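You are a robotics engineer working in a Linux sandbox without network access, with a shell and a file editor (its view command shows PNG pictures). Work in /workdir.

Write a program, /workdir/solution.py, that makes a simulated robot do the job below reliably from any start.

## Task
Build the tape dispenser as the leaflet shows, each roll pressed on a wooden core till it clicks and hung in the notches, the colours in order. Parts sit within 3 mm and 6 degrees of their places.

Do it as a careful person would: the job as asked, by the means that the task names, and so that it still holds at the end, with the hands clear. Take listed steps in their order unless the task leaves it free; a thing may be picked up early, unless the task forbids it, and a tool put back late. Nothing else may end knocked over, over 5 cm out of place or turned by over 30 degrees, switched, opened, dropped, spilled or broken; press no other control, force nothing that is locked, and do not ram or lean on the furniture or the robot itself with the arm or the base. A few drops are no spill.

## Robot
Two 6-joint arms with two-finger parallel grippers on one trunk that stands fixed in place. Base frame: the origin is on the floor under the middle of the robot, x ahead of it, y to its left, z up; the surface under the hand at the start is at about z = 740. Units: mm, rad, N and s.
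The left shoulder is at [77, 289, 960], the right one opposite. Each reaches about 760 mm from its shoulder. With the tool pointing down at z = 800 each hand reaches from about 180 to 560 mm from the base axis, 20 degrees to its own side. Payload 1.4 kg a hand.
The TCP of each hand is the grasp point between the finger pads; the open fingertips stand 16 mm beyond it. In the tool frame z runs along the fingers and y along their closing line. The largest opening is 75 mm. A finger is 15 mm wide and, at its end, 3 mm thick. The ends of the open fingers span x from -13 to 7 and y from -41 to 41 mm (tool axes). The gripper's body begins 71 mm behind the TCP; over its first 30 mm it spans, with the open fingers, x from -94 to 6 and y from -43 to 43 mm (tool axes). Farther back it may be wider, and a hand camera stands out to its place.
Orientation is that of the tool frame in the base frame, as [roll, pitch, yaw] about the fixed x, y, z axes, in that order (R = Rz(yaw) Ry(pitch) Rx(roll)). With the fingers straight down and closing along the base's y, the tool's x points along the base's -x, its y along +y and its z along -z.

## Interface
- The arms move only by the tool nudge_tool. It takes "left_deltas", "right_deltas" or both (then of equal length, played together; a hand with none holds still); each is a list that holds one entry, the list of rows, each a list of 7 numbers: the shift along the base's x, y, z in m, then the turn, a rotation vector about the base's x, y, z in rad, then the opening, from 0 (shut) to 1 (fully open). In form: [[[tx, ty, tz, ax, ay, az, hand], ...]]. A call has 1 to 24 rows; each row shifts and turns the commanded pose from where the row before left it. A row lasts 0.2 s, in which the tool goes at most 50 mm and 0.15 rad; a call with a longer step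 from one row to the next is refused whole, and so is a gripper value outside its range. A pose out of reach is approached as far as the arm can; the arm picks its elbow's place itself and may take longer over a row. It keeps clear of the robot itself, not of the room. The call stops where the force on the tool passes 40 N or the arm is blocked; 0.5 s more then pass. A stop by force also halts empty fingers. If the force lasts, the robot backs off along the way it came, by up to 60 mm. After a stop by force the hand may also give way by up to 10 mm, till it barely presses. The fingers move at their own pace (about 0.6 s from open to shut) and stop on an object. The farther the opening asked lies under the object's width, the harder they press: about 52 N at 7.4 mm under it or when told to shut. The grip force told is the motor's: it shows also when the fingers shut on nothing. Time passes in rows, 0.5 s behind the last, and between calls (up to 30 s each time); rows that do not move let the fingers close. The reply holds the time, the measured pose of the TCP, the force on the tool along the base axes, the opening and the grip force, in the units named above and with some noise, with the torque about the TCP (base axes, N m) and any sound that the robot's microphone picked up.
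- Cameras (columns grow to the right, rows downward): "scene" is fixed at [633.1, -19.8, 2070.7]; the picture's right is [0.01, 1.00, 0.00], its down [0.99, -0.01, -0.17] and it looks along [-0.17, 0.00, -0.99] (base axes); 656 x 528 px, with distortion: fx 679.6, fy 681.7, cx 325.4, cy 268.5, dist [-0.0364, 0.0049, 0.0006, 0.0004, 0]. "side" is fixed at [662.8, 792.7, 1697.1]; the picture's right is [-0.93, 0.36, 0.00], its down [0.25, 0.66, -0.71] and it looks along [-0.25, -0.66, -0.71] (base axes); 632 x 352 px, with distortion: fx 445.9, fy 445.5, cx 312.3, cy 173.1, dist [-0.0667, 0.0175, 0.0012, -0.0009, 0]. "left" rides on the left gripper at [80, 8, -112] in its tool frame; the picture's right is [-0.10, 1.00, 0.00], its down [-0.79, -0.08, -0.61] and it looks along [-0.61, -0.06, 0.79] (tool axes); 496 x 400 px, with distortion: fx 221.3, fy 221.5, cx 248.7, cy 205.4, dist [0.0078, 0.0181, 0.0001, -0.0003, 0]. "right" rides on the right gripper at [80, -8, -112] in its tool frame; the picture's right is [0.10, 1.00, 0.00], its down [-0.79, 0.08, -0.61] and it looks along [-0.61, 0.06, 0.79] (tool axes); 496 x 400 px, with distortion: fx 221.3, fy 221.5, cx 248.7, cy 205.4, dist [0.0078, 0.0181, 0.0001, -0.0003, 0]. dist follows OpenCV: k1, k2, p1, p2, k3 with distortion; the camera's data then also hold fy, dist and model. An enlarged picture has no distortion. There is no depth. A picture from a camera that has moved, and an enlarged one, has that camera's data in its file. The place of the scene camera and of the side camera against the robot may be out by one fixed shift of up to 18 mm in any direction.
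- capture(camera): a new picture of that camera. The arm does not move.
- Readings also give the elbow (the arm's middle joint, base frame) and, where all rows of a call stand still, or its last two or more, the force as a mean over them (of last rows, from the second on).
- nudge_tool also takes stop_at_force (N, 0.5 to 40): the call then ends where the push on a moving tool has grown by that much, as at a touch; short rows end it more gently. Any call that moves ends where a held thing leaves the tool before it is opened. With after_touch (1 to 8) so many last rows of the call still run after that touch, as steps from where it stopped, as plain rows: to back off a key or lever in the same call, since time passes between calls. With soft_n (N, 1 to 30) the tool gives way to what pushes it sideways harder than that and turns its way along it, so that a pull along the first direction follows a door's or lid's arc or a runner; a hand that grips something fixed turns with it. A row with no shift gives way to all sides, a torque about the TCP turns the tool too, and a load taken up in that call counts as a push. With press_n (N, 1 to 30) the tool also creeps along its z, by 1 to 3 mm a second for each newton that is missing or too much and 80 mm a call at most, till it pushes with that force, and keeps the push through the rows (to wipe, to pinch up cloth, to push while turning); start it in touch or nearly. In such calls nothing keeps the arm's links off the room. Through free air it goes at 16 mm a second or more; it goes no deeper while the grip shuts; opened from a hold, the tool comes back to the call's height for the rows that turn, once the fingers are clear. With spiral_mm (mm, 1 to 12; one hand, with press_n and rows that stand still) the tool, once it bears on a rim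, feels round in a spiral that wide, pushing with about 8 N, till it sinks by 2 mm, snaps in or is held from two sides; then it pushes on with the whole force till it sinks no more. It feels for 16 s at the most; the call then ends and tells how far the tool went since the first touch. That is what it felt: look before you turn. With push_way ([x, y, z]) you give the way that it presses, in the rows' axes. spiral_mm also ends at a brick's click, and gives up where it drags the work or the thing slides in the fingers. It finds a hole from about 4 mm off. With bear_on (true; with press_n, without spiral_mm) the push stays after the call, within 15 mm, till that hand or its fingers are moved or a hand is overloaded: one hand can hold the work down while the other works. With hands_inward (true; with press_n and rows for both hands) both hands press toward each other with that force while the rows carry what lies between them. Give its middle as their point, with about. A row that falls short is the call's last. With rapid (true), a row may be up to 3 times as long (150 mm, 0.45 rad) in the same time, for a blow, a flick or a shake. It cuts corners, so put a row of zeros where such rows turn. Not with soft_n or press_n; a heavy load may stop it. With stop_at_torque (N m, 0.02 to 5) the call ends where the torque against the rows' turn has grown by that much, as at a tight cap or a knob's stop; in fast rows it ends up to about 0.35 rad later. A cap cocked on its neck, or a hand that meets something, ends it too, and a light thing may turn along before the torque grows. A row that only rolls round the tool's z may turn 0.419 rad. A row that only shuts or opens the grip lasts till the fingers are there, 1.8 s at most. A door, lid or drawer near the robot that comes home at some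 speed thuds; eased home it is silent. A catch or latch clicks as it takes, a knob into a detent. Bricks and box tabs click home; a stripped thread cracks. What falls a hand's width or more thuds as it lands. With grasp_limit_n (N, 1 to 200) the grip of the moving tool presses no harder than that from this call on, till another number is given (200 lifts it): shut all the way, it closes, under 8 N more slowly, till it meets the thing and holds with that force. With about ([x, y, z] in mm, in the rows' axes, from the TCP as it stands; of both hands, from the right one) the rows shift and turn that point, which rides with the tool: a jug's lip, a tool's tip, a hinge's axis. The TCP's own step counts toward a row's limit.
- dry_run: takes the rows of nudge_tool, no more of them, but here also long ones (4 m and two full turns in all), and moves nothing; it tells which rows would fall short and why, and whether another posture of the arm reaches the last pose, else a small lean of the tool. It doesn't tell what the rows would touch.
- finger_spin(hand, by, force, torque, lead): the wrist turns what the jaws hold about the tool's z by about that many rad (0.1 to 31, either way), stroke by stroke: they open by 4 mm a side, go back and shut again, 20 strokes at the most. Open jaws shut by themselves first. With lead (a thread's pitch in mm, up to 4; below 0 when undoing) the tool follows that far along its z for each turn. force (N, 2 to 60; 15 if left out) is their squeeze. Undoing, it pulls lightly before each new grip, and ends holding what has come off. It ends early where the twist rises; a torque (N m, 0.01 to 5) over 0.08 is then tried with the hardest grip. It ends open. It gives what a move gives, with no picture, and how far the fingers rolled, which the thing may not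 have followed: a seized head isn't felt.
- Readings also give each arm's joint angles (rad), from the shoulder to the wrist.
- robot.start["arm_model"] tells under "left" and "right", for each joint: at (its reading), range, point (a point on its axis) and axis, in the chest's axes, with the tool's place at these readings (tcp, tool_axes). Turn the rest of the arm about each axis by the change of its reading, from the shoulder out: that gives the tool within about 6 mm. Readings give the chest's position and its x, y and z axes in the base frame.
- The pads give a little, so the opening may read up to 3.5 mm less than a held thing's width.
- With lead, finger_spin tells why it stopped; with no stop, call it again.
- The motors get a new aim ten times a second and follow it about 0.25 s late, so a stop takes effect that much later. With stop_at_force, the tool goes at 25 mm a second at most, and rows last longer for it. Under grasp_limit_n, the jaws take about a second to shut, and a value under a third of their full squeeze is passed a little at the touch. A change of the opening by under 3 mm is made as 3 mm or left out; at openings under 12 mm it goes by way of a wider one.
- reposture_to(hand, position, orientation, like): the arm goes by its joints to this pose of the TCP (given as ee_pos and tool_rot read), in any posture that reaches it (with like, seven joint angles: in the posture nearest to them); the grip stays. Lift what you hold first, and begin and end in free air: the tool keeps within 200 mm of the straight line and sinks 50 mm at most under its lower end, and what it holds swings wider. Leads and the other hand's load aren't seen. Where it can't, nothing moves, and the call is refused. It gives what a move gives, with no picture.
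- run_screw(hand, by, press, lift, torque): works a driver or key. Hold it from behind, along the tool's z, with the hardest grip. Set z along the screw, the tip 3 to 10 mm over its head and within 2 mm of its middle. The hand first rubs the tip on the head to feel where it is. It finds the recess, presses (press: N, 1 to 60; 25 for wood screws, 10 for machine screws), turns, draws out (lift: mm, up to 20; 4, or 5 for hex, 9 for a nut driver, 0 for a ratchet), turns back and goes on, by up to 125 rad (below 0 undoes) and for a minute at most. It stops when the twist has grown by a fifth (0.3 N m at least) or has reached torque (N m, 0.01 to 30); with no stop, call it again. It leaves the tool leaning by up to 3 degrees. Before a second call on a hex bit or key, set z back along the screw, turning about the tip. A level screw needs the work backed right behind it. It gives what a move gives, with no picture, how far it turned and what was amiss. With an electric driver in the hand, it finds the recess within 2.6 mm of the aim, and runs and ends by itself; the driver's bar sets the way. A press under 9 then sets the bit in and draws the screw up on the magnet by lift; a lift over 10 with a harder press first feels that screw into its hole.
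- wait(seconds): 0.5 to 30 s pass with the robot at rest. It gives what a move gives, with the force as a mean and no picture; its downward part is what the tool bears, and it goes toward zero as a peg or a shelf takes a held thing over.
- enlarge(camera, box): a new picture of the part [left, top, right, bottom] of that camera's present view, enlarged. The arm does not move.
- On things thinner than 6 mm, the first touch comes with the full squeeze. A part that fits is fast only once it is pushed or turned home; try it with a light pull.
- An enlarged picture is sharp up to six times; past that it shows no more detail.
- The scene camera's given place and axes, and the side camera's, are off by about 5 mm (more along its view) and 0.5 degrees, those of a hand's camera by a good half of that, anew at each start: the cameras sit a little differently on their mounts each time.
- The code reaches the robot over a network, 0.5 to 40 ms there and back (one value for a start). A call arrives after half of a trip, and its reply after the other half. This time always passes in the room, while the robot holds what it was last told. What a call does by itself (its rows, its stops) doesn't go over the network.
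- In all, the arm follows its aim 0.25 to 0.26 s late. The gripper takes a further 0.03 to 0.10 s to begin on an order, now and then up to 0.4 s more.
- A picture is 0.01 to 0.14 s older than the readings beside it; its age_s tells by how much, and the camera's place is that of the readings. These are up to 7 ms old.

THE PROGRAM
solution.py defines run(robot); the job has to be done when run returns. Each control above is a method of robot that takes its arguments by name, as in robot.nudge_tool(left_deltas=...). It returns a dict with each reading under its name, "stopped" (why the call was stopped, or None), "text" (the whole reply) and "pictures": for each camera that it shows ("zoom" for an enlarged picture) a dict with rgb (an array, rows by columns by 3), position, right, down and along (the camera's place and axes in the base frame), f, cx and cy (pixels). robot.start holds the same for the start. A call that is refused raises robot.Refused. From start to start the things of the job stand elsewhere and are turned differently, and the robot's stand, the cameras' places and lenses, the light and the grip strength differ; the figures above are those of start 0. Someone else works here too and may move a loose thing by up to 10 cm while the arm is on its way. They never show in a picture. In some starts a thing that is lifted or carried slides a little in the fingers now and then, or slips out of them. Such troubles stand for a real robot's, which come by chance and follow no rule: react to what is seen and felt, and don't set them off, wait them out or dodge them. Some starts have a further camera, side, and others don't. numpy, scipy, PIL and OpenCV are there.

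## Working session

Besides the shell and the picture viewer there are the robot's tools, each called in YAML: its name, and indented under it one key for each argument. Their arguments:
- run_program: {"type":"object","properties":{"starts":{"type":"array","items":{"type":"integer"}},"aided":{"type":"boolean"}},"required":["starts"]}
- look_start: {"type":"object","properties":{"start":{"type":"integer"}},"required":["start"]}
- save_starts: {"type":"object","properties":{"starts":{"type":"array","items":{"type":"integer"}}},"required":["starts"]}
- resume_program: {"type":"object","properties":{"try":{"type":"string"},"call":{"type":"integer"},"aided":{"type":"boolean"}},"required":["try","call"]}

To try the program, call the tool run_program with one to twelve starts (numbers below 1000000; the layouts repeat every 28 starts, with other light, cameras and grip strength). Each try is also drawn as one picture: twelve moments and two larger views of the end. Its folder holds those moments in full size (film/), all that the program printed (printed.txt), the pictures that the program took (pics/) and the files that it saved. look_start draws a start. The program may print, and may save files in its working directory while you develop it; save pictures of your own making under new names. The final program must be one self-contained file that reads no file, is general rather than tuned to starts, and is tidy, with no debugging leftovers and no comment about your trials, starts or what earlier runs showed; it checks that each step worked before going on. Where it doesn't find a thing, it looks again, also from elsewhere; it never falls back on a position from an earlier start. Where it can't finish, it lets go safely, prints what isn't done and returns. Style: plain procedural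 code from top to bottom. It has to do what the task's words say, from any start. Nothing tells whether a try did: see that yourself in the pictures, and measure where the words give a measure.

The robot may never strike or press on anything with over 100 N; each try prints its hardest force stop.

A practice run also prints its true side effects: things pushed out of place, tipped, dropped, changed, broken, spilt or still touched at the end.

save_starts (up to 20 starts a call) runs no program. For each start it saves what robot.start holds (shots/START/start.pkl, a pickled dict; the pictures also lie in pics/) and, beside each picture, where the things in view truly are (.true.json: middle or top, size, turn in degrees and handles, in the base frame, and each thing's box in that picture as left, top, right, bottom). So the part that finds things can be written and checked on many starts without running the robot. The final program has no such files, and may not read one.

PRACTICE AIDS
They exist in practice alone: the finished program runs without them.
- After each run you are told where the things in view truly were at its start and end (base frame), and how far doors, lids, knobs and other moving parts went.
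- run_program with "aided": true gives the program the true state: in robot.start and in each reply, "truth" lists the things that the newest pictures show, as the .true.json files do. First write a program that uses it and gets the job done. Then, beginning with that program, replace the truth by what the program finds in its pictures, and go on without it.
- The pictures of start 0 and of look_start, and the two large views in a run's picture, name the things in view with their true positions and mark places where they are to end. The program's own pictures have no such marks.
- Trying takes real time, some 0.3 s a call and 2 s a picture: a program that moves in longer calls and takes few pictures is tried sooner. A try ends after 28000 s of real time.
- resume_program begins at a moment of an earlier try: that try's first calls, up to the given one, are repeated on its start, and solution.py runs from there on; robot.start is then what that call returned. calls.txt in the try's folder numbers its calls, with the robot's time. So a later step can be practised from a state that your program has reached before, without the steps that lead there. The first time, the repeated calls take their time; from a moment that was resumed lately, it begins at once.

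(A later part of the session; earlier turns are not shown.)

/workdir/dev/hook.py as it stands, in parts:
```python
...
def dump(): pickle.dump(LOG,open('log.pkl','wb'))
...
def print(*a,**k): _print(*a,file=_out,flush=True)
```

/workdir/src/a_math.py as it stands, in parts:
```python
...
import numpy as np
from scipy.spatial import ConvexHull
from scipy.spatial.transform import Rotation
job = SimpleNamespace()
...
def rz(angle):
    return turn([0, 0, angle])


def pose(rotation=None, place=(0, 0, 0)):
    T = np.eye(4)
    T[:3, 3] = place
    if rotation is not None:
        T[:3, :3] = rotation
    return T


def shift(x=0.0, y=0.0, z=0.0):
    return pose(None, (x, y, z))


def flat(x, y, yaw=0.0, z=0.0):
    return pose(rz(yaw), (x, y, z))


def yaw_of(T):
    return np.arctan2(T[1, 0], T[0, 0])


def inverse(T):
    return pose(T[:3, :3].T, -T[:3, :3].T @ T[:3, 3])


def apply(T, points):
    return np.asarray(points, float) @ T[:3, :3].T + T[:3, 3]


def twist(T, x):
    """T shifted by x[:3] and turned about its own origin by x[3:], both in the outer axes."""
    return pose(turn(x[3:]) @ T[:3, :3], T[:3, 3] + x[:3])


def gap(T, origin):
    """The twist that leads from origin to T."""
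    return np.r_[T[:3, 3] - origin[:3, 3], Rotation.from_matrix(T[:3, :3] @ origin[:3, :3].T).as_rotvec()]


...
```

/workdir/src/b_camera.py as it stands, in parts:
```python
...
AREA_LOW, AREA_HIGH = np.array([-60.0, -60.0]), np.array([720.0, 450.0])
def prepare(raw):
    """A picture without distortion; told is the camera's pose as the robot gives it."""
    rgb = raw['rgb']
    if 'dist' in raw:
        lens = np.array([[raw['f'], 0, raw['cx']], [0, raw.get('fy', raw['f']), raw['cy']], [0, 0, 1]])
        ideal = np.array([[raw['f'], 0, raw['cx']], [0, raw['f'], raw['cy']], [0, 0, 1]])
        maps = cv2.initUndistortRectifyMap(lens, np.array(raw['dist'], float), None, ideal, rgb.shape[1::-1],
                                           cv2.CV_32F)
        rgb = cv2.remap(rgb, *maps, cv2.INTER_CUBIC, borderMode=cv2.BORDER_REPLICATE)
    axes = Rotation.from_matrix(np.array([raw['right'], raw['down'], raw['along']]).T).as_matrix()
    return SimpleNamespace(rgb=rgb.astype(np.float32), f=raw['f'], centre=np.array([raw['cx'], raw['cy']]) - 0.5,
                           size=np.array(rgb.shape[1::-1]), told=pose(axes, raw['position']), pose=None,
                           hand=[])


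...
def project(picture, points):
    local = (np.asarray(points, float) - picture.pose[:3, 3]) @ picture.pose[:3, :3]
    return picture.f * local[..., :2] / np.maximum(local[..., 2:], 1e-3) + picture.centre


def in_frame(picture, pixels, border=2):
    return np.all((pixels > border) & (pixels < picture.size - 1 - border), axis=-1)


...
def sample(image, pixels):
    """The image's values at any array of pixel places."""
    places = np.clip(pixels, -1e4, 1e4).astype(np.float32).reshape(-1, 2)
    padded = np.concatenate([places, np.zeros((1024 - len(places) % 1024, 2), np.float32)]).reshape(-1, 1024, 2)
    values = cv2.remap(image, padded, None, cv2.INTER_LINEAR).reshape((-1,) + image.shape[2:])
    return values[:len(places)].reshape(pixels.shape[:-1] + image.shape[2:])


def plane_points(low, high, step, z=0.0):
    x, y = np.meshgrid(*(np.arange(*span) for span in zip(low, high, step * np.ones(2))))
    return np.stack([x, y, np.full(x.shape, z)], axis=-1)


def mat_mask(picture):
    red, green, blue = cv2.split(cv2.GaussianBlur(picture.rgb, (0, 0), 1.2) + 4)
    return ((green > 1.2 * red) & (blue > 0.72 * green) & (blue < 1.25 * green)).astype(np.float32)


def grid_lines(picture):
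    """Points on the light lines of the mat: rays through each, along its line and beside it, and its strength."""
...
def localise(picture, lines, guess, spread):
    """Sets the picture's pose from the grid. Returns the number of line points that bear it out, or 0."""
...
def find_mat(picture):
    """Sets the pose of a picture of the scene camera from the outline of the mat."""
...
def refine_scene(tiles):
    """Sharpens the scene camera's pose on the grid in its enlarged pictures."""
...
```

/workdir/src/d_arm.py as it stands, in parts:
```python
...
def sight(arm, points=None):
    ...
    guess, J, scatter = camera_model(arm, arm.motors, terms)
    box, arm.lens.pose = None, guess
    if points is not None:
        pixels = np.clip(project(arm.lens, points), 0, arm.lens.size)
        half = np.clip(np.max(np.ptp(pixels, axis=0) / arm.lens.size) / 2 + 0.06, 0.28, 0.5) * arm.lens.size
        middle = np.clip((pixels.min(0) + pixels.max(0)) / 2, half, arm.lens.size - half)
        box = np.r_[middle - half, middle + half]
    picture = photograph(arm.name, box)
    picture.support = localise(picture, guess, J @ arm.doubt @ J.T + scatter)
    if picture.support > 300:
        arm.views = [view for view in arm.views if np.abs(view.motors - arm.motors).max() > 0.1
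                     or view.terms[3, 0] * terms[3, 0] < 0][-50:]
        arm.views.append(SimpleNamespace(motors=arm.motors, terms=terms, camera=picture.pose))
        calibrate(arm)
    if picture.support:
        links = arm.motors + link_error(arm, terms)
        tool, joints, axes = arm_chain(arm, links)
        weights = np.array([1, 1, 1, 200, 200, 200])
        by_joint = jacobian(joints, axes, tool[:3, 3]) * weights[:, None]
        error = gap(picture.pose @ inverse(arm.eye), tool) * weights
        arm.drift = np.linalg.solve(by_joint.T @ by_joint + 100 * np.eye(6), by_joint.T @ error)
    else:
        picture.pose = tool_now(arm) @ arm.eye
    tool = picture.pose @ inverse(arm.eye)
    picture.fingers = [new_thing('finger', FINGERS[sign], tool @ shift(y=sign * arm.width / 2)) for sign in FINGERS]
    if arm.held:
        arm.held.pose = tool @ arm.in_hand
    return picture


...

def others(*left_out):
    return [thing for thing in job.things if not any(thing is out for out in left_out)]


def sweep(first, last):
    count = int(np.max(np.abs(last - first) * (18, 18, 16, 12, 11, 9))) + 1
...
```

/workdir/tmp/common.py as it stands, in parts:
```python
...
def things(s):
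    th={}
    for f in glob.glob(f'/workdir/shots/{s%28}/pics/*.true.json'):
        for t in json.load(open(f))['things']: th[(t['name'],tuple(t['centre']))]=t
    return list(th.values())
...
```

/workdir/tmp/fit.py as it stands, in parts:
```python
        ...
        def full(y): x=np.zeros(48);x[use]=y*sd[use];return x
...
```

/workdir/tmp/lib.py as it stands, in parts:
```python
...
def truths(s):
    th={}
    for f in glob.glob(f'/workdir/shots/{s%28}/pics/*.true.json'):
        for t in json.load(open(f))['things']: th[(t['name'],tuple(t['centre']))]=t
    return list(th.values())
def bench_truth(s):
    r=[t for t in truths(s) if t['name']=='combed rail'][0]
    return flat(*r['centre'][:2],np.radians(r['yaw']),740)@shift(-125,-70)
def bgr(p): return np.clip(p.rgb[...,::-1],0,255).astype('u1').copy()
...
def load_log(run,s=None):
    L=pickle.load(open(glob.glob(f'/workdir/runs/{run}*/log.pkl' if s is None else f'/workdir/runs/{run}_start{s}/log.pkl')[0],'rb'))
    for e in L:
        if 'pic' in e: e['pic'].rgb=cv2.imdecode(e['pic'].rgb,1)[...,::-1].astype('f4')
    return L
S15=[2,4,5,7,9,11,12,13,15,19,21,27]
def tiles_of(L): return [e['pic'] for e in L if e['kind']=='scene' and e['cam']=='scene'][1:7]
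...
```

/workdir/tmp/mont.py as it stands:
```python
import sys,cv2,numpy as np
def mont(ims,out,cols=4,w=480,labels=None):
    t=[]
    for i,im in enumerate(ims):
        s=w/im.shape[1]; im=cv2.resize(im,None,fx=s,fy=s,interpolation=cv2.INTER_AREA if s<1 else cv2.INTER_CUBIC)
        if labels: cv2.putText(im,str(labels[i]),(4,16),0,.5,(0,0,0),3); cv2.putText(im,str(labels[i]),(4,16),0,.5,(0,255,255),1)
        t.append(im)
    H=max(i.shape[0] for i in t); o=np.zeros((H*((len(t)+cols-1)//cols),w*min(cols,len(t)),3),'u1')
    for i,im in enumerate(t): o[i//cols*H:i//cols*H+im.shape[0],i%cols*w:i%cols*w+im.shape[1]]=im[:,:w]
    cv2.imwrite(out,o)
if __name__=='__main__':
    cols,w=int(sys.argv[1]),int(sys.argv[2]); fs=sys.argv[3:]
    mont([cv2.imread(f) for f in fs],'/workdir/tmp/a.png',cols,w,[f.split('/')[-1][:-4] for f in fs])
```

```bash
cd /workdir; cat > src/c_shapes.py <<'E'
# ---------------------------------------------------------------- shapes of the parts

# How the colour changes on crossing an edge into a part, as weights of red, green and blue.
BRIGHT, DARK, WARM, RED, PALE = (0.4, 0.4, 0.2), (-0.5, -0.4, -0.1), (1.2, 0, -1.2), (1, -1, 0), (0.15, 0.15, 0.7)
BROWN, ANY = (0.5, -0.8, -0.6), (0, 0, 0)
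TAPES = {'red': RED, 'yellow': (0.8, 0.4, -1), 'green': (-0.3, 2, -1.5), 'blue': (-0.2, -0.8, 1.2)}
SLOTS, RACK_SLOTS = 29.0 * np.arange(-2, 3), 36.0 * np.arange(-2, 3)
HOLES = [(x, y) for x in (-38.0, 38.0) for y in (-36.0, 36.0)]
FLOOR, BASE_TOP, JIG_TOP = 6.0, 16.0, 12.0
RAIL_SLOT, RAIL_SEAT, NOTCH, NOTCH_SEAT = -33.0, 27.0, 12.2, 37.6
CORE_PIN, CORE_MIDDLE, ROLL_SEAT = 5.0, 14.0, 6.5
CHEEK_PROFILE = [[(-42, 2), (-40.5, 0), (-35, 0), (-35, 39.5), (-36.2, 42), (-42, 42)],
                 [(-35, 0), (-31, 0), (-31, 34), (-35, 34)],
                 [(-31, 0), (-21, 0), (-21, 30), (-24, 42), (-29.8, 42), (-31, 39.5)],
                 [(-21, 0), (-16, 0), (-16, 30), (-21, 30)],
                 [(-16, 0), (7.7, 0), (7.7, 49.5), (5.3, 53), (-3, 51.5), (-8, 47.6), (-16, 30)],
                 [(7.7, 0), (16.7, 0), (16.7, 33.8), (7.7, 33.8)],
                 [(16.7, 0), (40.5, 0), (42, 2), (42, 40), (36, 49), (25, 53), (19.1, 53), (16.7, 49.5)]]


def block(xs, ys, zs):
    return np.array(list(itertools.product(xs, ys, zs)), float)


def ring(radius, z, x=0.0, y=0.0, sides=24):
    angles = np.arange(sides) * 2 * np.pi / sides
    return np.c_[x + radius * np.cos(angles), y + radius * np.sin(angles), np.full(sides, z)]


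def drum(radius, low, high, sides=32):
    return np.r_[ring(radius, low, sides=sides), ring(radius, high, sides=sides)]


def rectangle(half_x, front, back, z, x=0.0):
    return np.array([(x - half_x, front, z), (x + half_x, front, z), (x + half_x, back, z), (x - half_x, back, z)])


def stroke(start, end, inward, faces, tone, spacing):
    """Samples of a straight edge: place, direction, the way into the part, the normals of its two faces, tone."""
    length = np.linalg.norm(end - start)
    count = int(length / spacing) + 1
    places = start + np.outer((np.arange(count) + 0.5) / count, end - start)
    return np.c_[places, np.tile(np.r_[(end - start) / length, inward, *faces, tone], (count, 1))]


def rim(corners, tone, spacing=3.0):
    """Samples of the edge of a flat face whose corners run anticlockwise."""
    normal = np.cross(corners[1] - corners[0], corners[2] - corners[1])
    normal = normal / np.linalg.norm(normal)
    return np.concatenate([stroke(a, b, np.cross(normal, b - a), (normal, -normal), tone, spacing)
                           for a, b in zip(corners, np.roll(corners, -1, axis=0))])


def circle(radius, z, tone, x=0.0, y=0.0):
    sides = 12 + 4 * int(radius / 2.5)
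    return rim(ring(radius / np.cos(np.pi / sides), z, x, y, sides), tone, 99)


def outline(piece, tone, spacing=3.0):
    """Samples of all edges of a convex piece; each counts where it is seen as part of the silhouette."""
    hull, rows = ConvexHull(piece), []
    for face, neighbours in enumerate(hull.neighbors):
        for corner, other in enumerate(neighbours):
            normals = hull.equations[[face, other], :3]
            if other > face and normals[0] @ normals[1] < 0.9999:
                ends = piece[np.delete(hull.simplices[face], corner)]
                rows.append(stroke(*ends, -normals.sum(0), normals, tone, spacing))
    return np.concatenate(rows)


def make_shape(pieces, edges=(), **spots):
    """A union of convex pieces, with the edges that show in pictures and level spots of a known colour."""
    planes = [np.unique(ConvexHull(piece).equations.round(5), axis=0) for piece in pieces]
    corners = np.concatenate(pieces)
    middle = (corners.min(0) + corners.max(0)) / 2
    shape = SimpleNamespace(planes=np.concatenate(planes), first=np.cumsum([0] + [len(p) for p in planes[:-1]]),
                            pieces=pieces, corners=corners, middle=middle, spots=spots, edges=None,
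                            radius=np.linalg.norm(corners - middle, axis=1).max())
    if len(edges):
        rows, solid = np.concatenate(edges), new_thing('', shape, np.eye(4))
        place, first, second = rows[:, :3], rows[:, 9:12], rows[:, 12:15]
        exposed = [distance(solid, place + 0.6 * a - 0.3 * b) > 0 for a, b in ((first, second), (second, first))]
        shape.edges = rows[exposed[0] & (exposed[1] | ((first * second).sum(1) < -0.99))]
    return shape


def new_thing(name, shape, where):
    return SimpleNamespace(name=name, shape=shape, pose=where)


def distance(thing, points):
    """A lower bound of each point's distance from the thing; below 0 inside it."""
    planes = thing.shape.planes
    heights = apply(inverse(thing.pose), points) @ planes[:, :3].T + planes[:, 3]
    return np.maximum.reduceat(heights, thing.shape.first, axis=1).min(1)


def hides(thing, points, eye):
    """Which of the points the thing hides from the eye."""
    planes, local = thing.shape.planes, inverse(thing.pose)
    here = apply(local, points) @ planes[:, :3].T + planes[:, 3] + 0.35
    rate = planes[:, :3] @ apply(local, eye) + planes[:, 3] + 0.35 - here
    crossing = -here / np.where(np.abs(rate) < 1e-9, 1e-9, rate)
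    enter = np.maximum.reduceat(np.where(rate < 0, crossing, 0), thing.shape.first, axis=1)
    leave = np.minimum.reduceat(np.where(rate < 0, 1, crossing), thing.shape.first, axis=1)
    return (np.maximum(enter, 0) < np.minimum(leave, 1)).any(1)


def base_shape():
    edges = [rim(rectangle(6.3, -42.5, 42.5, BASE_TOP, x), DARK, 4) for x in SLOTS]
    edges = np.concatenate(edges + [rim(rectangle(75, -42.5, 50.5, BASE_TOP), BRIGHT, 4)])
    stripe = rim(rectangle(75, -50.5, -42.5, BASE_TOP), RED, 4)
    return make_shape([block((-75, 75), (-50.5, 50.5), (0, BASE_TOP))], [edges[edges[:, 1] > -42.4], stripe],
                      red=block(np.arange(-68, 69, 8), [-46.5], [BASE_TOP]),
                      wood=block((-70, -43.5, -14.5, 14.5, 43.5, 70), (-30, 0, 30, 45), [BASE_TOP]))


def jig_shape():
    edges = [rim(rectangle(62, -60, 60, JIG_TOP), BRIGHT, 5)] + [circle(4.7, JIG_TOP, DARK, *hole) for hole in HOLES]
    return make_shape([block((-62, 62), (-60, 60), (0, JIG_TOP))], edges,
                      wood=block(np.arange(-56, 57, 14), np.arange(-54, 55, 18), [JIG_TOP]),
                      mat=rim(rectangle(70, -68, 68, JIG_TOP), ANY, 12)[:, :3])


def cheek_pieces(x=0.0, z=0.0):
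    return [np.array([(x + side, u, z + v) for side in (-5, 5) for u, v in piece], float) for piece in CHEEK_PROFILE]


def cheek_shape():
    tops = [rim(rectangle(4.99, front, front + 5.8, 42), BRIGHT, 2) for front in (-42, -29.8)]
    return make_shape(cheek_pieces(), [outline(piece, BROWN, 2.5) for piece in cheek_pieces()] + tops)


def rack_shape(loaded):
    """The rack, with or without the five cheeks that stand in it."""
    tray = block((-84.5, 84.5), (-48.5, 48.5), (0, JIG_TOP))
    cheeks = [piece for x in RACK_SLOTS for piece in cheek_pieces(x, FLOOR)] if loaded else []
    edges = [rim(rectangle(84.5, -48.5, 48.5, JIG_TOP), BRIGHT, 4), outline(tray, WARM, 5)]
    return make_shape([tray] + cheeks, edges + [outline(piece, BROWN, 8) for piece in cheeks],
                      timber=block(np.arange(-78, 79, 12), np.arange(-42, 43, 12), [JIG_TOP]),
                      mat=rim(rectangle(97, -60, 60, JIG_TOP), ANY, 12)[:, :3])


def holder_shape(loaded):
    """The rail's holder, with or without the rail."""
    tray, rail = block((-77, 77), (-12, 12), (0, 14)), [block((-71, 71), (-1.5, 1.5), (FLOOR, FLOOR + 22))]
    return make_shape([tray] + rail * loaded, [rim(rectangle(77, -12, 12, 14), BRIGHT), outline(tray, WARM, 5)],
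                      timber=block(np.arange(-72, 73, 12), (-8, 8), [14]),
                      mat=np.r_[block(np.r_[-70:-20:12, 70:20:-12], (-26, 26), [14]), block((-90, 90), (-8, 8), [14])])


def rail_shape():
    """The rail: a bar with the teeth of its comb below it."""
    ends = np.r_[-71, np.c_[SLOTS - 5.3, SLOTS + 5.3].ravel(), 71].reshape(-1, 2)
    pieces = [block((-71, 71), (-1.5, 1.5), (7, 22))] + [block(xs, (-1.5, 1.5), (0, 7)) for xs in ends]
    return make_shape(pieces, [outline(piece, ANY, 2.5) for piece in pieces])


def core_pieces():
    body = np.r_[drum(15.3, ROLL_SEAT, 21.7), ring(14, 23, sides=32)]
    return [drum(3.75, 0, 28, 12), drum(17.5, CORE_PIN, ROLL_SEAT), body]


def core_shape():
    _, flange, body = core_pieces()
    return make_shape(core_pieces(), [outline(flange, WARM, 4), outline(body, WARM, 3), circle(3.4, 28, PALE)],
                      core=np.r_[ring(7, 20, sides=8), ring(12, 20, sides=12)])


def roll_shape(colour, z=0.0, core=()):
    """A roll whose lower face lies at z, on the given pieces of a core or by itself."""
    tape = drum(24, z, z + 15, 40)
    edges = [outline(tape, TAPES[colour], 4), circle(17, z + 15, PALE), circle(15.7, z + 15, DARK)]
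    return make_shape([tape, *core], edges + [outline(piece, ANY, 4) for piece in core[1:2]],
                      **{colour: ring(20.7, z + 15, sides=16)})


def leaflet_shape():
    front = np.array([(-210, 0, 0), (210, 0, 0), (210, 186, 265), (-210, 186, 265)], float)
    return make_shape([np.r_[front, block((-210, 210), (0.1, 190), (0, 1))]], [rim(front, PALE, 8)])


def finger_section(z):
    """How far a finger reaches along the tool's -x at that z, and how thick it is there."""
    levels = (-70, -63, -60, -50, -40, -20, 0, 16)
    return (np.interp(z, levels, (-100, -100, -92, -68, -55, -35, -18, -5)),
            np.interp(z, levels, (23, 23, 23, 20, 16, 8, 5.5, 3)))


def finger_shape(sign):
    def slab(levels):
        return np.concatenate([block((finger_section(z)[0], 6), (0, sign * finger_section(z)[1]), [z]) for z in levels])
    return make_shape([slab((16, 0, -20)), slab((-20, -40)), slab((-40, -70))])


def finger_balls():
    """Balls (x, y, z, radius) on the skin of one finger, y counted from its inner face."""
    balls = []
    for z in (16, 12, 8, 4, 0, -5, -10, -15, -21, -28, -36, -44, -52, -60, -68):
        reach, thickness = finger_section(z)
        for x in np.linspace(reach, 6, int((6 - reach) / (4 + 0.14 * (16 - z))) + 2):
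            balls += [(x, y, z, 0.04 * (16 - z)) for y in (0, thickness)]
    return np.array(balls)


def body_balls():
    """Balls (x, y, z, radius) that cover the gripper's body, its motors and the hand's camera."""
    balls = [(*point, 8) for point in block(np.linspace(-91, 3, 7), np.linspace(-40, 40, 6), (-75, -96))]
    balls += [(-44, 0, z, 37) for z in (-115, -140, -166, -185)] + [(-88, 0, -111, 22)]
    balls += [(x, 0, -133, 14) for x in (0, 20, 40, 60)]
    return np.array(balls + [(94, 0, -131, 23), (84, 0, -117, 14)], float)


BASE, JIG, CHEEK, RAIL, CORE, LEAFLET = (build() for build in (base_shape, jig_shape, cheek_shape, rail_shape,
                                                               core_shape, leaflet_shape))
RACK, FULL_RACK, HOLDER, FULL_HOLDER = rack_shape(False), rack_shape(True), holder_shape(False), holder_shape(True)
ROLLS = {colour: roll_shape(colour) for colour in TAPES}
SPOOLS = {colour: roll_shape(colour, ROLL_SEAT, core_pieces()) for colour in TAPES}
FINGERS = {sign: finger_shape(sign) for sign in (-1, 1)}
PALM = make_shape([block((-100, 6), (-43, 43), (-100, -66)), block((-100, -11), (-33, 33), (-215, -100))])
EYE_MOUNT = make_shape([block((-11, 112), (-22, 22), (-150, -108))])
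LIMB = make_shape([drum(45, -45, 300, 10)])
FINGER_BALLS, BODY_BALLS = finger_balls(), body_balls()


def hand_solids(tool, opening):
    fingers = [new_thing('finger', FINGERS[sign], tool @ shift(y=sign * opening / 2)) for sign in FINGERS]
    return fingers + [new_thing('palm', PALM, tool)]


E
cat > src/c_sight.py <<'E'
# ---------------------------------------------------------------- finding parts in pictures

# Each colour as log(red / green) and log(blue / green), with how far each may stray.
COLOURS = {'mat': (-0.45, -0.08, 0.2, 0.12), 'wood': (0.13, -0.22, 0.08, 0.13), 'timber': (0.25, -0.4, 0.2, 0.3),
           'core': (0.3, -0.43, 0.09, 0.13), 'red': (0.85, -0.03, 0.25, 0.15), 'yellow': (0.12, -0.75, 0.1, 0.22),
           'green': (-0.42, -0.31, 0.15, 0.08), 'blue': (-0.37, 0.46, 0.22, 0.2)}
ON_TABLE = np.array([1, 1, 0.05, 0.0005, 0.0005, 0.01])


def others(*left_out):
    return [thing for thing in job.things if not any(thing is out for out in left_out)]


def in_view(picture, points, blockers):
    """Which of the points the picture shows."""
    eye = picture.pose[:3, 3]
    shown = in_frame(picture, project(picture, points), 4) & ((points - eye) @ picture.pose[:3, 2] > 20)
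    for thing in blockers + picture.hand:
        ways, centre = points[shown] - eye, apply(thing.pose, thing.shape.middle) - eye
        near = np.linalg.norm(np.cross(ways, centre), axis=1) < thing.shape.radius * np.linalg.norm(ways, axis=1)
        index = np.nonzero(shown)[0][near]
        if len(index):
            shown[index] = ~hides(thing, points[index], eye)
    return shown


def edge_samples(picture, shape, where, blockers):
    """The visible samples of a shape's edges: places, pixels, inward normals in the picture, tones, weights."""
    view = apply(inverse(where), picture.pose[:3, 3]) - shape.edges[:, :3]
    view /= np.linalg.norm(view, axis=1, keepdims=True)
    first, second = shape.edges[:, 9:12], shape.edges[:, 12:15]
    facing = (first * view).sum(1) * (second * view).sum(1) < 0.02 * np.minimum((first * second).sum(1), 0)
    rows, view = shape.edges[facing], view[facing]
    shown = in_view(picture, apply(where, rows[:, :3]), blockers + [new_thing('', shape, where)])
    rows, view = rows[shown], view[shown]
    points = apply(where, rows[:, :3])
    pixels = project(picture, points)
    along, inward = (project(picture, points + 0.01 * rows[:, k:k + 3] @ where[:3, :3].T) - pixels for k in (3, 6))
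    normals = along[:, ::-1] * (-1, 1) / (np.linalg.norm(along, axis=1, keepdims=True) + 1e-9)
    normals *= np.sign((normals * inward).sum(1, keepdims=True))
    return SimpleNamespace(points=points, pixels=pixels, normals=normals, tones=rows[:, 15:],
                           weights=np.linalg.norm(np.cross(rows[:, 3:6], view), axis=1),
                           scale=picture.f / ((points - picture.pose[:3, 3]) @ picture.pose[:3, 2]))


def edge_responses(picture, samples, reach):
    """How strongly the picture changes in the expected way, at each pixel's step along the samples' normals."""
    steps = np.arange(-reach - 1, reach + 2)
    places = samples.pixels[:, None] + steps[:, None] * samples.normals[:, None]
    beside = 1.3 * samples.normals[:, None, ::-1] * (-1, 1)
    profile = sum(sample(picture.rgb, places + k * beside) for k in (-1, 0, 1)) / 3
    change = (profile[:, 2:] - profile[:, :-2]) / 2 / (gaussian_filter1d(profile, 4, axis=1)[:, 1:-1] + 12)
    response = np.where(samples.tones.any(1)[:, None], (change * samples.tones[:, None]).sum(2),
                        0.5 * np.linalg.norm(change, axis=2))
    return gaussian_filter1d(response, 0.6, axis=1)


def saturate(response):
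    return np.maximum(response, 0) / (np.abs(response) + 0.03)


def evidence(shape, where, pictures, slack=0.6, blockers=()):
    """The strength of the edges found within slack (mm) of the shape's, and the most that it could be."""
    found = expected = 0.0
    for picture in pictures:
        samples = edge_samples(picture, shape, where, list(blockers))
        if len(samples.points):
            near = np.abs(np.arange(-12, 13)) <= np.maximum(slack * samples.scale, 1)[:, None]
            weights = samples.weights * np.minimum(samples.scale, 1.5) ** 2
            found += weights @ (saturate(edge_responses(picture, samples, 12)) * near).max(1)
            expected += weights.sum()
    return found, expected


def fit(thing, pictures, doubt, frame=None):
    """Moves a thing till its edges lie on the pictures'. doubt is how far it may shift and turn in that frame."""
    frame, first, blockers = thing.pose if frame is None else frame, thing.pose, others(thing)
    x, rng, doubt = np.zeros(6), np.random.default_rng(0), np.asarray(doubt, float)

    def moved(x):
        return frame @ twist(np.eye(4), x) @ inverse(frame) @ first

    def measure(scatter):
        for picture in pictures:
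            samples = edge_samples(picture, thing.shape, moved(x), blockers)
            if len(samples.points) > 3:
                J = np.stack([((project(picture, apply(moved(x + 1e-3 * step) @ inverse(moved(x)), samples.points))
                                - samples.pixels) * samples.normals).sum(1) * 1e3 for step in np.eye(6)], axis=1)
                spread = np.median(np.linalg.norm(J * scatter, axis=1))
                yield samples, J, spread, edge_responses(picture, samples, int(min(3 * spread + 4, 70)))

    width = np.linalg.norm(doubt * np.r_[1, 1, 1, np.full(3, thing.shape.radius / 2)])
    for share in (1, 0.4, 0.16, 0.06):
        if share * width > 0.7:
            tries = np.r_[np.zeros((1, 6)), rng.normal(size=(1200, 6)) * doubt * share]
            score, total = np.zeros(len(tries)), 1.0
            for samples, J, spread, response in measure(doubt * share):
                table = maximum_filter1d(saturate(response), 1 + 2 * int(0.15 * spread + 0.7), axis=1)
                table = gaussian_filter1d(table, 0.1 * spread + 0.5, axis=1)
                steps = np.clip(np.rint(tries @ J.T) + table.shape[1] // 2, 0, table.shape[1] - 1).astype(int)
                weights = samples.weights * np.minimum(samples.scale, 1.5) ** 2
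                score, total = score + table[np.arange(len(J)), steps] @ weights, total + weights.sum()
            x = x + tries[np.argmax(score / total - 0.006 * (((x + tries) / doubt) ** 2).sum(1))]
    for window in (2.5, 1.5, 1.0):
        H, pull = np.diag(doubt ** -2.0), -x / doubt ** 2
        for samples, J, _, response in measure(np.zeros(6)):
            steps, rows = np.arange(-3, 4), np.arange(len(J))
            peaks = (response[:, 1:-1] >= response[:, :-2]) & (response[:, 1:-1] >= response[:, 2:])
            merit = saturate(response[:, 1:-1]) ** 2 * peaks / (1 + (steps / window) ** 2)
            before, top, after = (response[rows, merit.argmax(1) + k] for k in range(3))
            error = steps[merit.argmax(1)] + (after - before) / np.maximum(2 * (2 * top - before - after), 1e-6)
            weight = 0.25 * samples.weights * (merit.max(1) > 0) * saturate(top) ** 2
            weight /= (1 + (error / window) ** 2) ** 2 * (0.4 ** 2 + (0.25 * samples.scale) ** 2)
            H, pull = H + J.T * weight @ J, pull + J.T @ (weight * error)
        x = x + np.linalg.solve(H, pull)
    found, expected = evidence(thing.shape, moved(x), pictures, blockers=blockers)
    return SimpleNamespace(pose=moved(x), score=found / (expected + 10), seen=expected, x=x,
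                           doubt=np.sqrt(np.diag(np.linalg.inv(H))))


def colour_match(picture, pixels, colour):
    """How well the picture has that colour at these pixels, from 0 to 1."""
    if picture.chroma is None:
        light = np.log(cv2.GaussianBlur(picture.rgb, (0, 0), 1) + 4)
        picture.chroma = light[..., ::2] - light[..., 1:2]
        on_mat = picture.chroma[mat_mask(picture) > 0]
        if len(on_mat) > 5000:
            picture.chroma -= np.clip(np.median(on_mat, axis=0) - COLOURS['mat'][:2], -0.1, 0.1)
    return np.exp(-0.5 * (((sample(picture.chroma, pixels) - COLOURS[colour][:2]) / COLOURS[colour][2:]) ** 2).sum(-1))


def candidates(shape, pictures, yaws, count, blockers, low=AREA_LOW, high=AREA_HIGH):
    """The level poses at which the pictures show the shape's colours best."""
    level, step = next(iter(shape.spots.values()))[0, 2], 3.0
    points = plane_points(low, high, step, level)
    maps, total = dict.fromkeys(shape.spots, 0.0), 0.15
    tall = [thing for thing in blockers if thing.shape.radius > 45 and apply(thing.pose, thing.shape.corners)[:, 2].max() > 25]
    for picture in pictures:
        pixels = project(picture, points)
        shown = in_view(picture, points.reshape(-1, 3), tall).reshape(points.shape[:2])
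        sharpness = picture.f * picture.pose[2, 3] / ((points - picture.pose[:3, 3]) ** 2).sum(2)
        weight = shown * np.minimum(sharpness, 1) ** 2 * (sample(picture.rgb, pixels).max(2) > 30)
        total = total + weight
        for colour in maps:
            maps[colour] = maps[colour] + weight * colour_match(picture, pixels, colour)
    half, scores = int(shape.radius / step) + 8, []
    for yaw in yaws:
        scores.append(0)
        for colour, spots in shape.spots.items():
            kernel = np.zeros((2 * half + 1, 2 * half + 1), np.float32)
            np.add.at(kernel, tuple(np.rint((spots @ rz(yaw).T)[:, 1::-1].T / step).astype(int) + half), 1 / len(spots))
            scores[-1] += cv2.filter2D((maps[colour] / total).astype(np.float32), -1, kernel,
                                       borderType=cv2.BORDER_CONSTANT) / len(maps)
    best, turned, found = np.max(scores, axis=0), np.argmax(scores, axis=0), []
    while len(found) < count and best.max() > 0.15:
        at = np.unravel_index(np.argmax(best), best.shape)
        found.append((flat(*points[at][:2], yaws[turned[at]]), best[at]))
        best[np.linalg.norm(points - points[at], axis=2) < 24] = 0
    return found


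E
sed -i 's/^from scipy.spatial import ConvexHull/from scipy.ndimage import gaussian_filter1d, maximum_filter1d\nfrom scipy.spatial import ConvexHull/' src/a_math.py
sed -i 's/hand=\[\])/hand=[], chroma=None)/' src/b_camera.py
python - <<'E'
s=open('/workdir/src/d_arm.py').read()
s=s.replace('''def others(*left_out):
    return [thing for thing in job.things if not any(thing is out for out in left_out)]


''','')
s=s.replace("localise(picture, guess, J","localise(picture, grid_lines(picture), guess, J")
s=s.replace("picture.fingers = [new_thing('finger', FINGERS[sign], tool @ shift(y=sign * arm.width / 2)) for sign in FINGERS]","picture.hand = hand_solids(tool, arm.width)")
open('/workdir/src/d_arm.py','w').write(s)
s=open('/workdir/tmp/lib.py').read()
s=s.replace("        if 'pic' in e: e['pic'].rgb=cv2.imdecode(e['pic'].rgb,1)[...,::-1].astype('f4')","        if 'pic' in e:\n            p=e['pic']; p.rgb=cv2.imdecode(p.rgb,1)[...,::-1].astype('f4'); p.chroma=None; p.hand=hand_solids(p.pose@inverse(e['eye']),e['width']) if 'eye' in e else []")
s+='''
def overlay(p,things,k=2,crop=None,blockers=None):
    im=cv2.resize(bgr(p),None,fx=k,fy=k,interpolation=cv2.INTER_CUBIC); allp=[]
    for t in things:
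        if t.shape.edges is None: continue
        S=edge_samples(p,t.shape,t.pose,[b for b in (things if blockers is None else blockers) if b is not t])
        for q in S.pixels: cv2.circle(im,tuple(np.rint((q+.5)*k-.5).astype(int)),1,(255,0,255),-1)
    if crop is not None:
        px=(project(p,apply(crop.pose,crop.shape.corners))+.5)*k; c=(px.min(0)+px.max(0))/2; r=np.ptp(px,axis=0).max()/2*1.3
        im=cv2.warpAffine(im,np.array([[1,0,r-c[0]],[0,1,r-c[1]]]).round(),(int(2*r),int(2*r)))
    return im
def scene_of(run,s):
    L=load_log(run,s); job.things=[]; job.scene=L[0]['pic']; T=tiles_of(L); find_mat(job.scene); refine_scene(T); return L,T
'''
open('/workdir/tmp/lib.py','w').write(s)
E
cat > tmp/t.py <<'E'
import time;t0=time.time()
exec(open('tmp/lib.py').read()); print(time.time()-t0,[len(s.edges) for s in(BASE,JIG,CHEEK,RAIL,CORE,FULL_RACK,HOLDER,ROLLS['red'])])
for s in S15:
    L,T=scene_of('015',s); o=[]; t0=time.time()
    best=max((flat(x,y) for x in range(150,500,8) for y in(252,262)),key=lambda w:evidence(LEAFLET,w,[job.scene],5)[0])
    lf=new_thing('leaflet',LEAFLET,best); f=fit(lf,[job.scene]+T,(5,5,.3,.03,.001,.02)); lf.pose=f.pose; job.things.append(lf)
    o.append('leaf %s %.2f %.1fs'%(gap(f.pose,np.eye(4))[[0,1,3,5]]*(1,1,57,57),f.score,time.time()-t0))
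    for name,shape,yaws in(('rack',FULL_RACK,[0]),('holder',FULL_HOLDER,[0]),('jig',JIG,[0]),('base',BASE,np.radians(np.arange(0,360,5)))):
        t0=time.time();C=candidates(shape,T,yaws,3,job.things); t1=time.time();F=[]
        for w,c in C:
            f=fit(new_thing(name,shape,w),T,ON_TABLE*5); F.append((f.score,c,f))
        f=max(F,key=lambda a:a[0]+a[1])[2]; job.things.append(new_thing(name,shape,f.pose))
        o.append('%s %s %s'%(name,(gap(f.pose,np.eye(4))[[0,1,5]]*(1,1,57.3)).round(1),' '.join('%.2f/%.2f'%a[:2] for a in F)))
    print(s,*o,'%.1f %.1f'%(t1-t0,time.time()-t1),sep=' | ')
E
python tmp/t.py | sed 's/  */ /g; s/\[ /[/g; s/ 0\./ ./g; s/\/0\./\/./g'
```

```text
0.599811315536499 [408, 164, 419, 364, 400, 894, 278, 312]
2 | leaf [319.99 260.42 3.35 -0.02] .73 .2s | rack [109.2 181.6 -0.2] .70/.82 .50/.76 .50/.73 | holder [125.7 70.4 -0. ] .81/.71 .45/.66 .35/.64 | jig [494.3 180.3 . ] .66/.77 .40/.69 .40/.66 | base [287.6 134.9 68.6] .88/.86 .69/.73 .69/.71 | .5 .3
4 | leaf [320.51 264.63 4.75 -0.36] .82 .2s | rack [108.8 179.4 .1] .70/.70 .58/.66 .59/.65 | holder [123. 69.6 -0. ] .84/.75 .72/.67 .67/.66 | jig [494.2 180. -0. ] .89/.72 .41/.69 .43/.63 | base [330.3 128.7 -79.4] .88/.83 .72/.68 .71/.68 | .7 .6
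5 | leaf [297.26 263.83 1.83 -0.64] .74 .3s | rack [109.2 179.1 . ] .76/.76 .35/.73 .47/.70 | holder [122.8 69.7 -0. ] .82/.80 .70/.69 .69/.67 | jig [494.4 180. -0. ] .82/.80 .42/.65 .42/.63 | base [315.7 178.6 -11. ] .87/.81 .69/.69 .64/.67 | .7 .5
7 | leaf [326.68 261.95 3.96 1.34] .79 .2s | rack [109.1 179.2 . ] .75/.75 .45/.69 .38/.65 | holder [122.7 69.7 -0. ] .82/.77 .48/.66 .65/.65 | jig [494.4 180. -0. ] .90/.85 .37/.71 .41/.70 | base [281.6 58.8 98.8] .87/.87 .71/.80 .67/.73 | .9 .4
9 | leaf [327.22 261.16 2.6 -0.11] .76 .2s | rack [109.2 179.1 . ] .76/.77 .52/.72 .38/.66 | holder [122.7 69.9 -0. ] .82/.80 .66/.71 .72/.71 | jig [494.3 180.1 -0. ] .85/.82 .43/.68 .41/.67 | base [273.7 153.1 -102.5] .87/.82 .71/.70 .68/.70 | .8 .8
11 | leaf [288.82 249.17 2.52 .01] .59 .3s | rack [109.2 179.8 .4] .71/.84 .69/.78 .59/.74 | holder [120.7 70.5 -0. ] .80/.70 .68/.61 .73/.60 | jig [494.3 180.4 -0. ] .90/.85 .39/.71 .43/.69 | base [306.3 95.5 9.5] .84/.83 .60/.70 .64/.69 | .7 .4
12 | leaf [491.62 261.76 -0.22 1.84] .44 .3s | rack [116.5 178.6 -0.1] .54/.78 .55/.72 .45/.69 | holder [127.6 70.4 -0. ] .80/.67 .60/.59 .67/.59 | jig [494.8 180.3 . ] .84/.87 .39/.68 .45/.65 | base [316.8 140. 132.6] .85/.76 .59/.66 .66/.65 | .7 .3
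13 | leaf [297.47 265.1 1.27 -0.08] .59 .3s | rack [110.1 181.7 .3] .57/.78 .40/.70 .48/.70 | holder [128.1 70.4 -0. ] .79/.67 .42/.60 .59/.58 | jig [494.9 180.2 . ] .76/.85 .40/.68 .32/.65 | base [298.2 164.3 13.1] .88/.65 .64/.58 .67/.57 | .7 .4
15 | leaf [322.06 265.26 3.06 -0.34] .74 .3s | rack [108.7 179.4 .1] .68/.70 .54/.66 .51/.65 | holder [122.8 69.2 -0.3] .85/.75 .46/.68 .41/.66 | jig [494.1 179.9 . ] .87/.69 .40/.63 .47/.62 | base [306.1 63.6 -52.4] .88/.78 .68/.66 .71/.66 | .7 .5
19 | leaf [446.39 263.77 -1.3 .33] .68 .3s | rack [110.3 179.2 -0. ] .70/.70 .33/.67 .49/.67 | holder [127.4 69.8 -0. ] .79/.67 .49/.61 .65/.61 | jig [494.8 180. . ] .82/.85 .53/.71 .40/.67 | base [305.3 144.3 -103.2] .86/.87 .70/.76 .66/.73 | .8 .5
21 | leaf [328.23 249.13 .76 .08] .60 .2s | rack [109.1 181.4 -0.4] .67/.80 .36/.75 .55/.74 | holder [125.5 70.5 . ] .81/.76 .68/.70 .69/.66 | jig [494.2 180.3 . ] .83/.71 .51/.69 .83/.65 | base [293.3 171.4 -2.5] .88/.85 .76/.72 .67/.71 | .7 .5
27 | leaf [320.32 264.27 3.95 -0.09] .68 .3s | rack [108.7 179.2 .1] .70/.69 .36/.67 .56/.66 | holder [122.9 69.4 -0.1] .82/.67 .68/.63 .61/.59 | jig [494.3 179.9 -0. ] .82/.67 .54/.65 .46/.60 | base [333.5 178.3 6.3] .86/.80 .67/.73 .54/.66 | .6 .5
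```

```bash
cd /workdir; cat > tmp/t.py <<'E'
exec(open('tmp/lib.py').read())
for s in range(28):
    B=inverse(bench_truth(s))
    for t in truths(s):
        if t['name']=='leaflet' and apply(B,t['centre'])[0]<600: print(s,apply(B,t['centre']).round(),t['size'],round(t['yaw']+np.degrees(yaw_of(B))),end='; ')
P=[]
for s in (2,5,9,12,13,19,21):
    L,T=scene_of('015',s); P+=T+[e['pic'] for e in L if e['kind']=='sight' and e['pic'].support]
pickle.dump(P,open('tmp/P.pkl','wb'))
occ=[new_thing('c',make_shape(cheek_pieces(110+x,6)),shift(0,180)) for x in RACK_SLOTS]+[new_thing('r',RAIL,flat(125,70,0,6))]
def edge_fit(name,make,rng_a,zs):
    best=[]
    for z in zs:
        for a in rng_a:
            sh=make(a,z); f,e=evidence(sh,np.eye(4),P[::2],0,occ); best.append((round(f/e,3),a,z))
    best.sort(reverse=True); print(name,[(float(b),float(c),float(d)) for b,c,d in best[:4]])
dummy=[block((0,1),(0,1),(-5,-4))]
def seg(p,q): 
    p,q=np.array(p,float),np.array(q,float); return make_shape(dummy,[stroke(p,q,np.cross((0,0,1),q-p),(np.array([0,0,1.]),np.array([0,0,-1.])),BRIGHT,3)])
print()
Z=np.arange(10,19.1,1)
edge_fit('holder left',lambda a,z:seg((a,80,z),(a,60,z)),np.arange(44,52,.5),Z)
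edge_fit('holder right',lambda a,z:seg((a,60,z),(a,80,z)),np.arange(198,206,.5),Z)
edge_fit('holder front',lambda a,z:seg((55,a,z),(110,a,z)),np.arange(55,62,.5),Z)
edge_fit('holder back',lambda a,z:seg((195,a,z),(140,a,z)),np.arange(78,86,.5),Z)
Z=np.arange(8,17.1,1)
edge_fit('rack left',lambda a,z:seg((a,225,z),(a,135,z)),np.arange(22,29,.5),Z)
edge_fit('rack right',lambda a,z:seg((a,135,z),(a,225,z)),np.arange(191,198,.5),Z)
edge_fit('rack front',lambda a,z:seg((30,a,z),(190,a,z)),np.arange(128,135,.5),Z)
edge_fit('rack back',lambda a,z:seg((190,a,z),(30,a,z)),np.arange(225,232,.5),Z)
E
time python tmp/t.py
```

```text
0 [310. 359. 133.] [420.0, 193.0, 265.0] -1; 1 [245. 346. 133.] [420.0, 193.0, 265.0] 2; 3 [315. 356. 133.] [420.0, 193.0, 265.0] 0; 5 [294. 356. 133.] [420.0, 193.0, 265.0] -1; 15 [315. 356. 133.] [420.0, 193.0, 265.0] 0; 17 [315. 356. 133.] [420.0, 193.0, 265.0] 0; 20 [315. 355. 133.] [420.0, 193.0, 265.0] 0; 22 [315. 356. 133.] [420.0, 193.0, 265.0] 0; 23 [330. 357. 133.] [420.0, 193.0, 265.0] 0; 26 [315. 355. 133.] [420.0, 193.0, 265.0] 0; 
holder left [(0.871, 45.5, 12.0), (0.87, 46.5, 12.0), (0.87, 46.0, 12.0), (0.868, 45.5, 13.0)]
holder right [(0.919, 204.0, 12.0), (0.917, 203.5, 12.0), (0.914, 204.0, 13.0), (0.913, 203.5, 13.0)]
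holder front [(0.908, 59.0, 13.0), (0.908, 58.5, 12.0), (0.907, 58.5, 14.0), (0.907, 58.5, 11.0)]
holder back [(0.921, 82.5, 12.0), (0.921, 82.5, 11.0), (0.92, 82.0, 12.0), (0.919, 82.0, 13.0)]
rack left [(0.811, 25.0, 12.0), (0.811, 24.5, 12.0), (0.81, 25.5, 12.0), (0.805, 25.0, 13.0)]
rack right [(0.862, 194.0, 13.0), (0.862, 194.0, 12.0), (0.861, 194.5, 13.0), (0.858, 195.0, 13.0)]
rack front [(0.917, 130.5, 12.0), (0.917, 130.0, 13.0), (0.916, 131.0, 13.0), (0.916, 130.5, 14.0)]
rack back [(0.882, 229.5, 14.0), (0.882, 229.5, 13.0), (0.88, 230.5, 11.0), (0.879, 230.5, 12.0)]
real	1m35.789s
user	1m34.677s
sys	0m2.268s
```

```bash
cd /workdir; sed -i 's/block((-84.5, 84.5), (-48.5, 48.5), (0, JIG_TOP))/block((-84.7, 84.7), (-49.6, 49.6), (0, JIG_TOP))/; s/rectangle(84.5, -48.5, 48.5, JIG_TOP)/rectangle(84.7, -49.6, 49.6, JIG_TOP)/; s/block((-77, 77), (-12, 12), (0, 14))/block((-79, 79), (-11.9, 11.9), (0, JIG_TOP))/; s/rectangle(77, -12, 12, 14)/rectangle(79, -11.9, 11.9, JIG_TOP)/; s/(-8, 8), \[14\])/(-8, 8), [JIG_TOP])/g; s/(-26, 26), \[14\])/(-26, 26), [JIG_TOP])/; s/(210, 186, 265), (-210, 186, 265)/(210, 170, 265), (-210, 170, 265)/' src/c_shapes.py
cat > tmp/t.py <<'E'
exec(open('tmp/lib.py').read())
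ims=[]
for s in (4,11,12,13,19,21):
    L,T=scene_of('015',s); B=inverse(bench_truth(s))
    c={4:315,11:315,12:315,13:315,19:315,21:315}[s]
    lf=new_thing('leaflet',LEAFLET,flat(c,262)); ims.append(overlay(job.scene,[lf],2,lf))
mont(ims,'tmp/a.png',3,520)
E
python tmp/t.py
```

```text
(no output)
```

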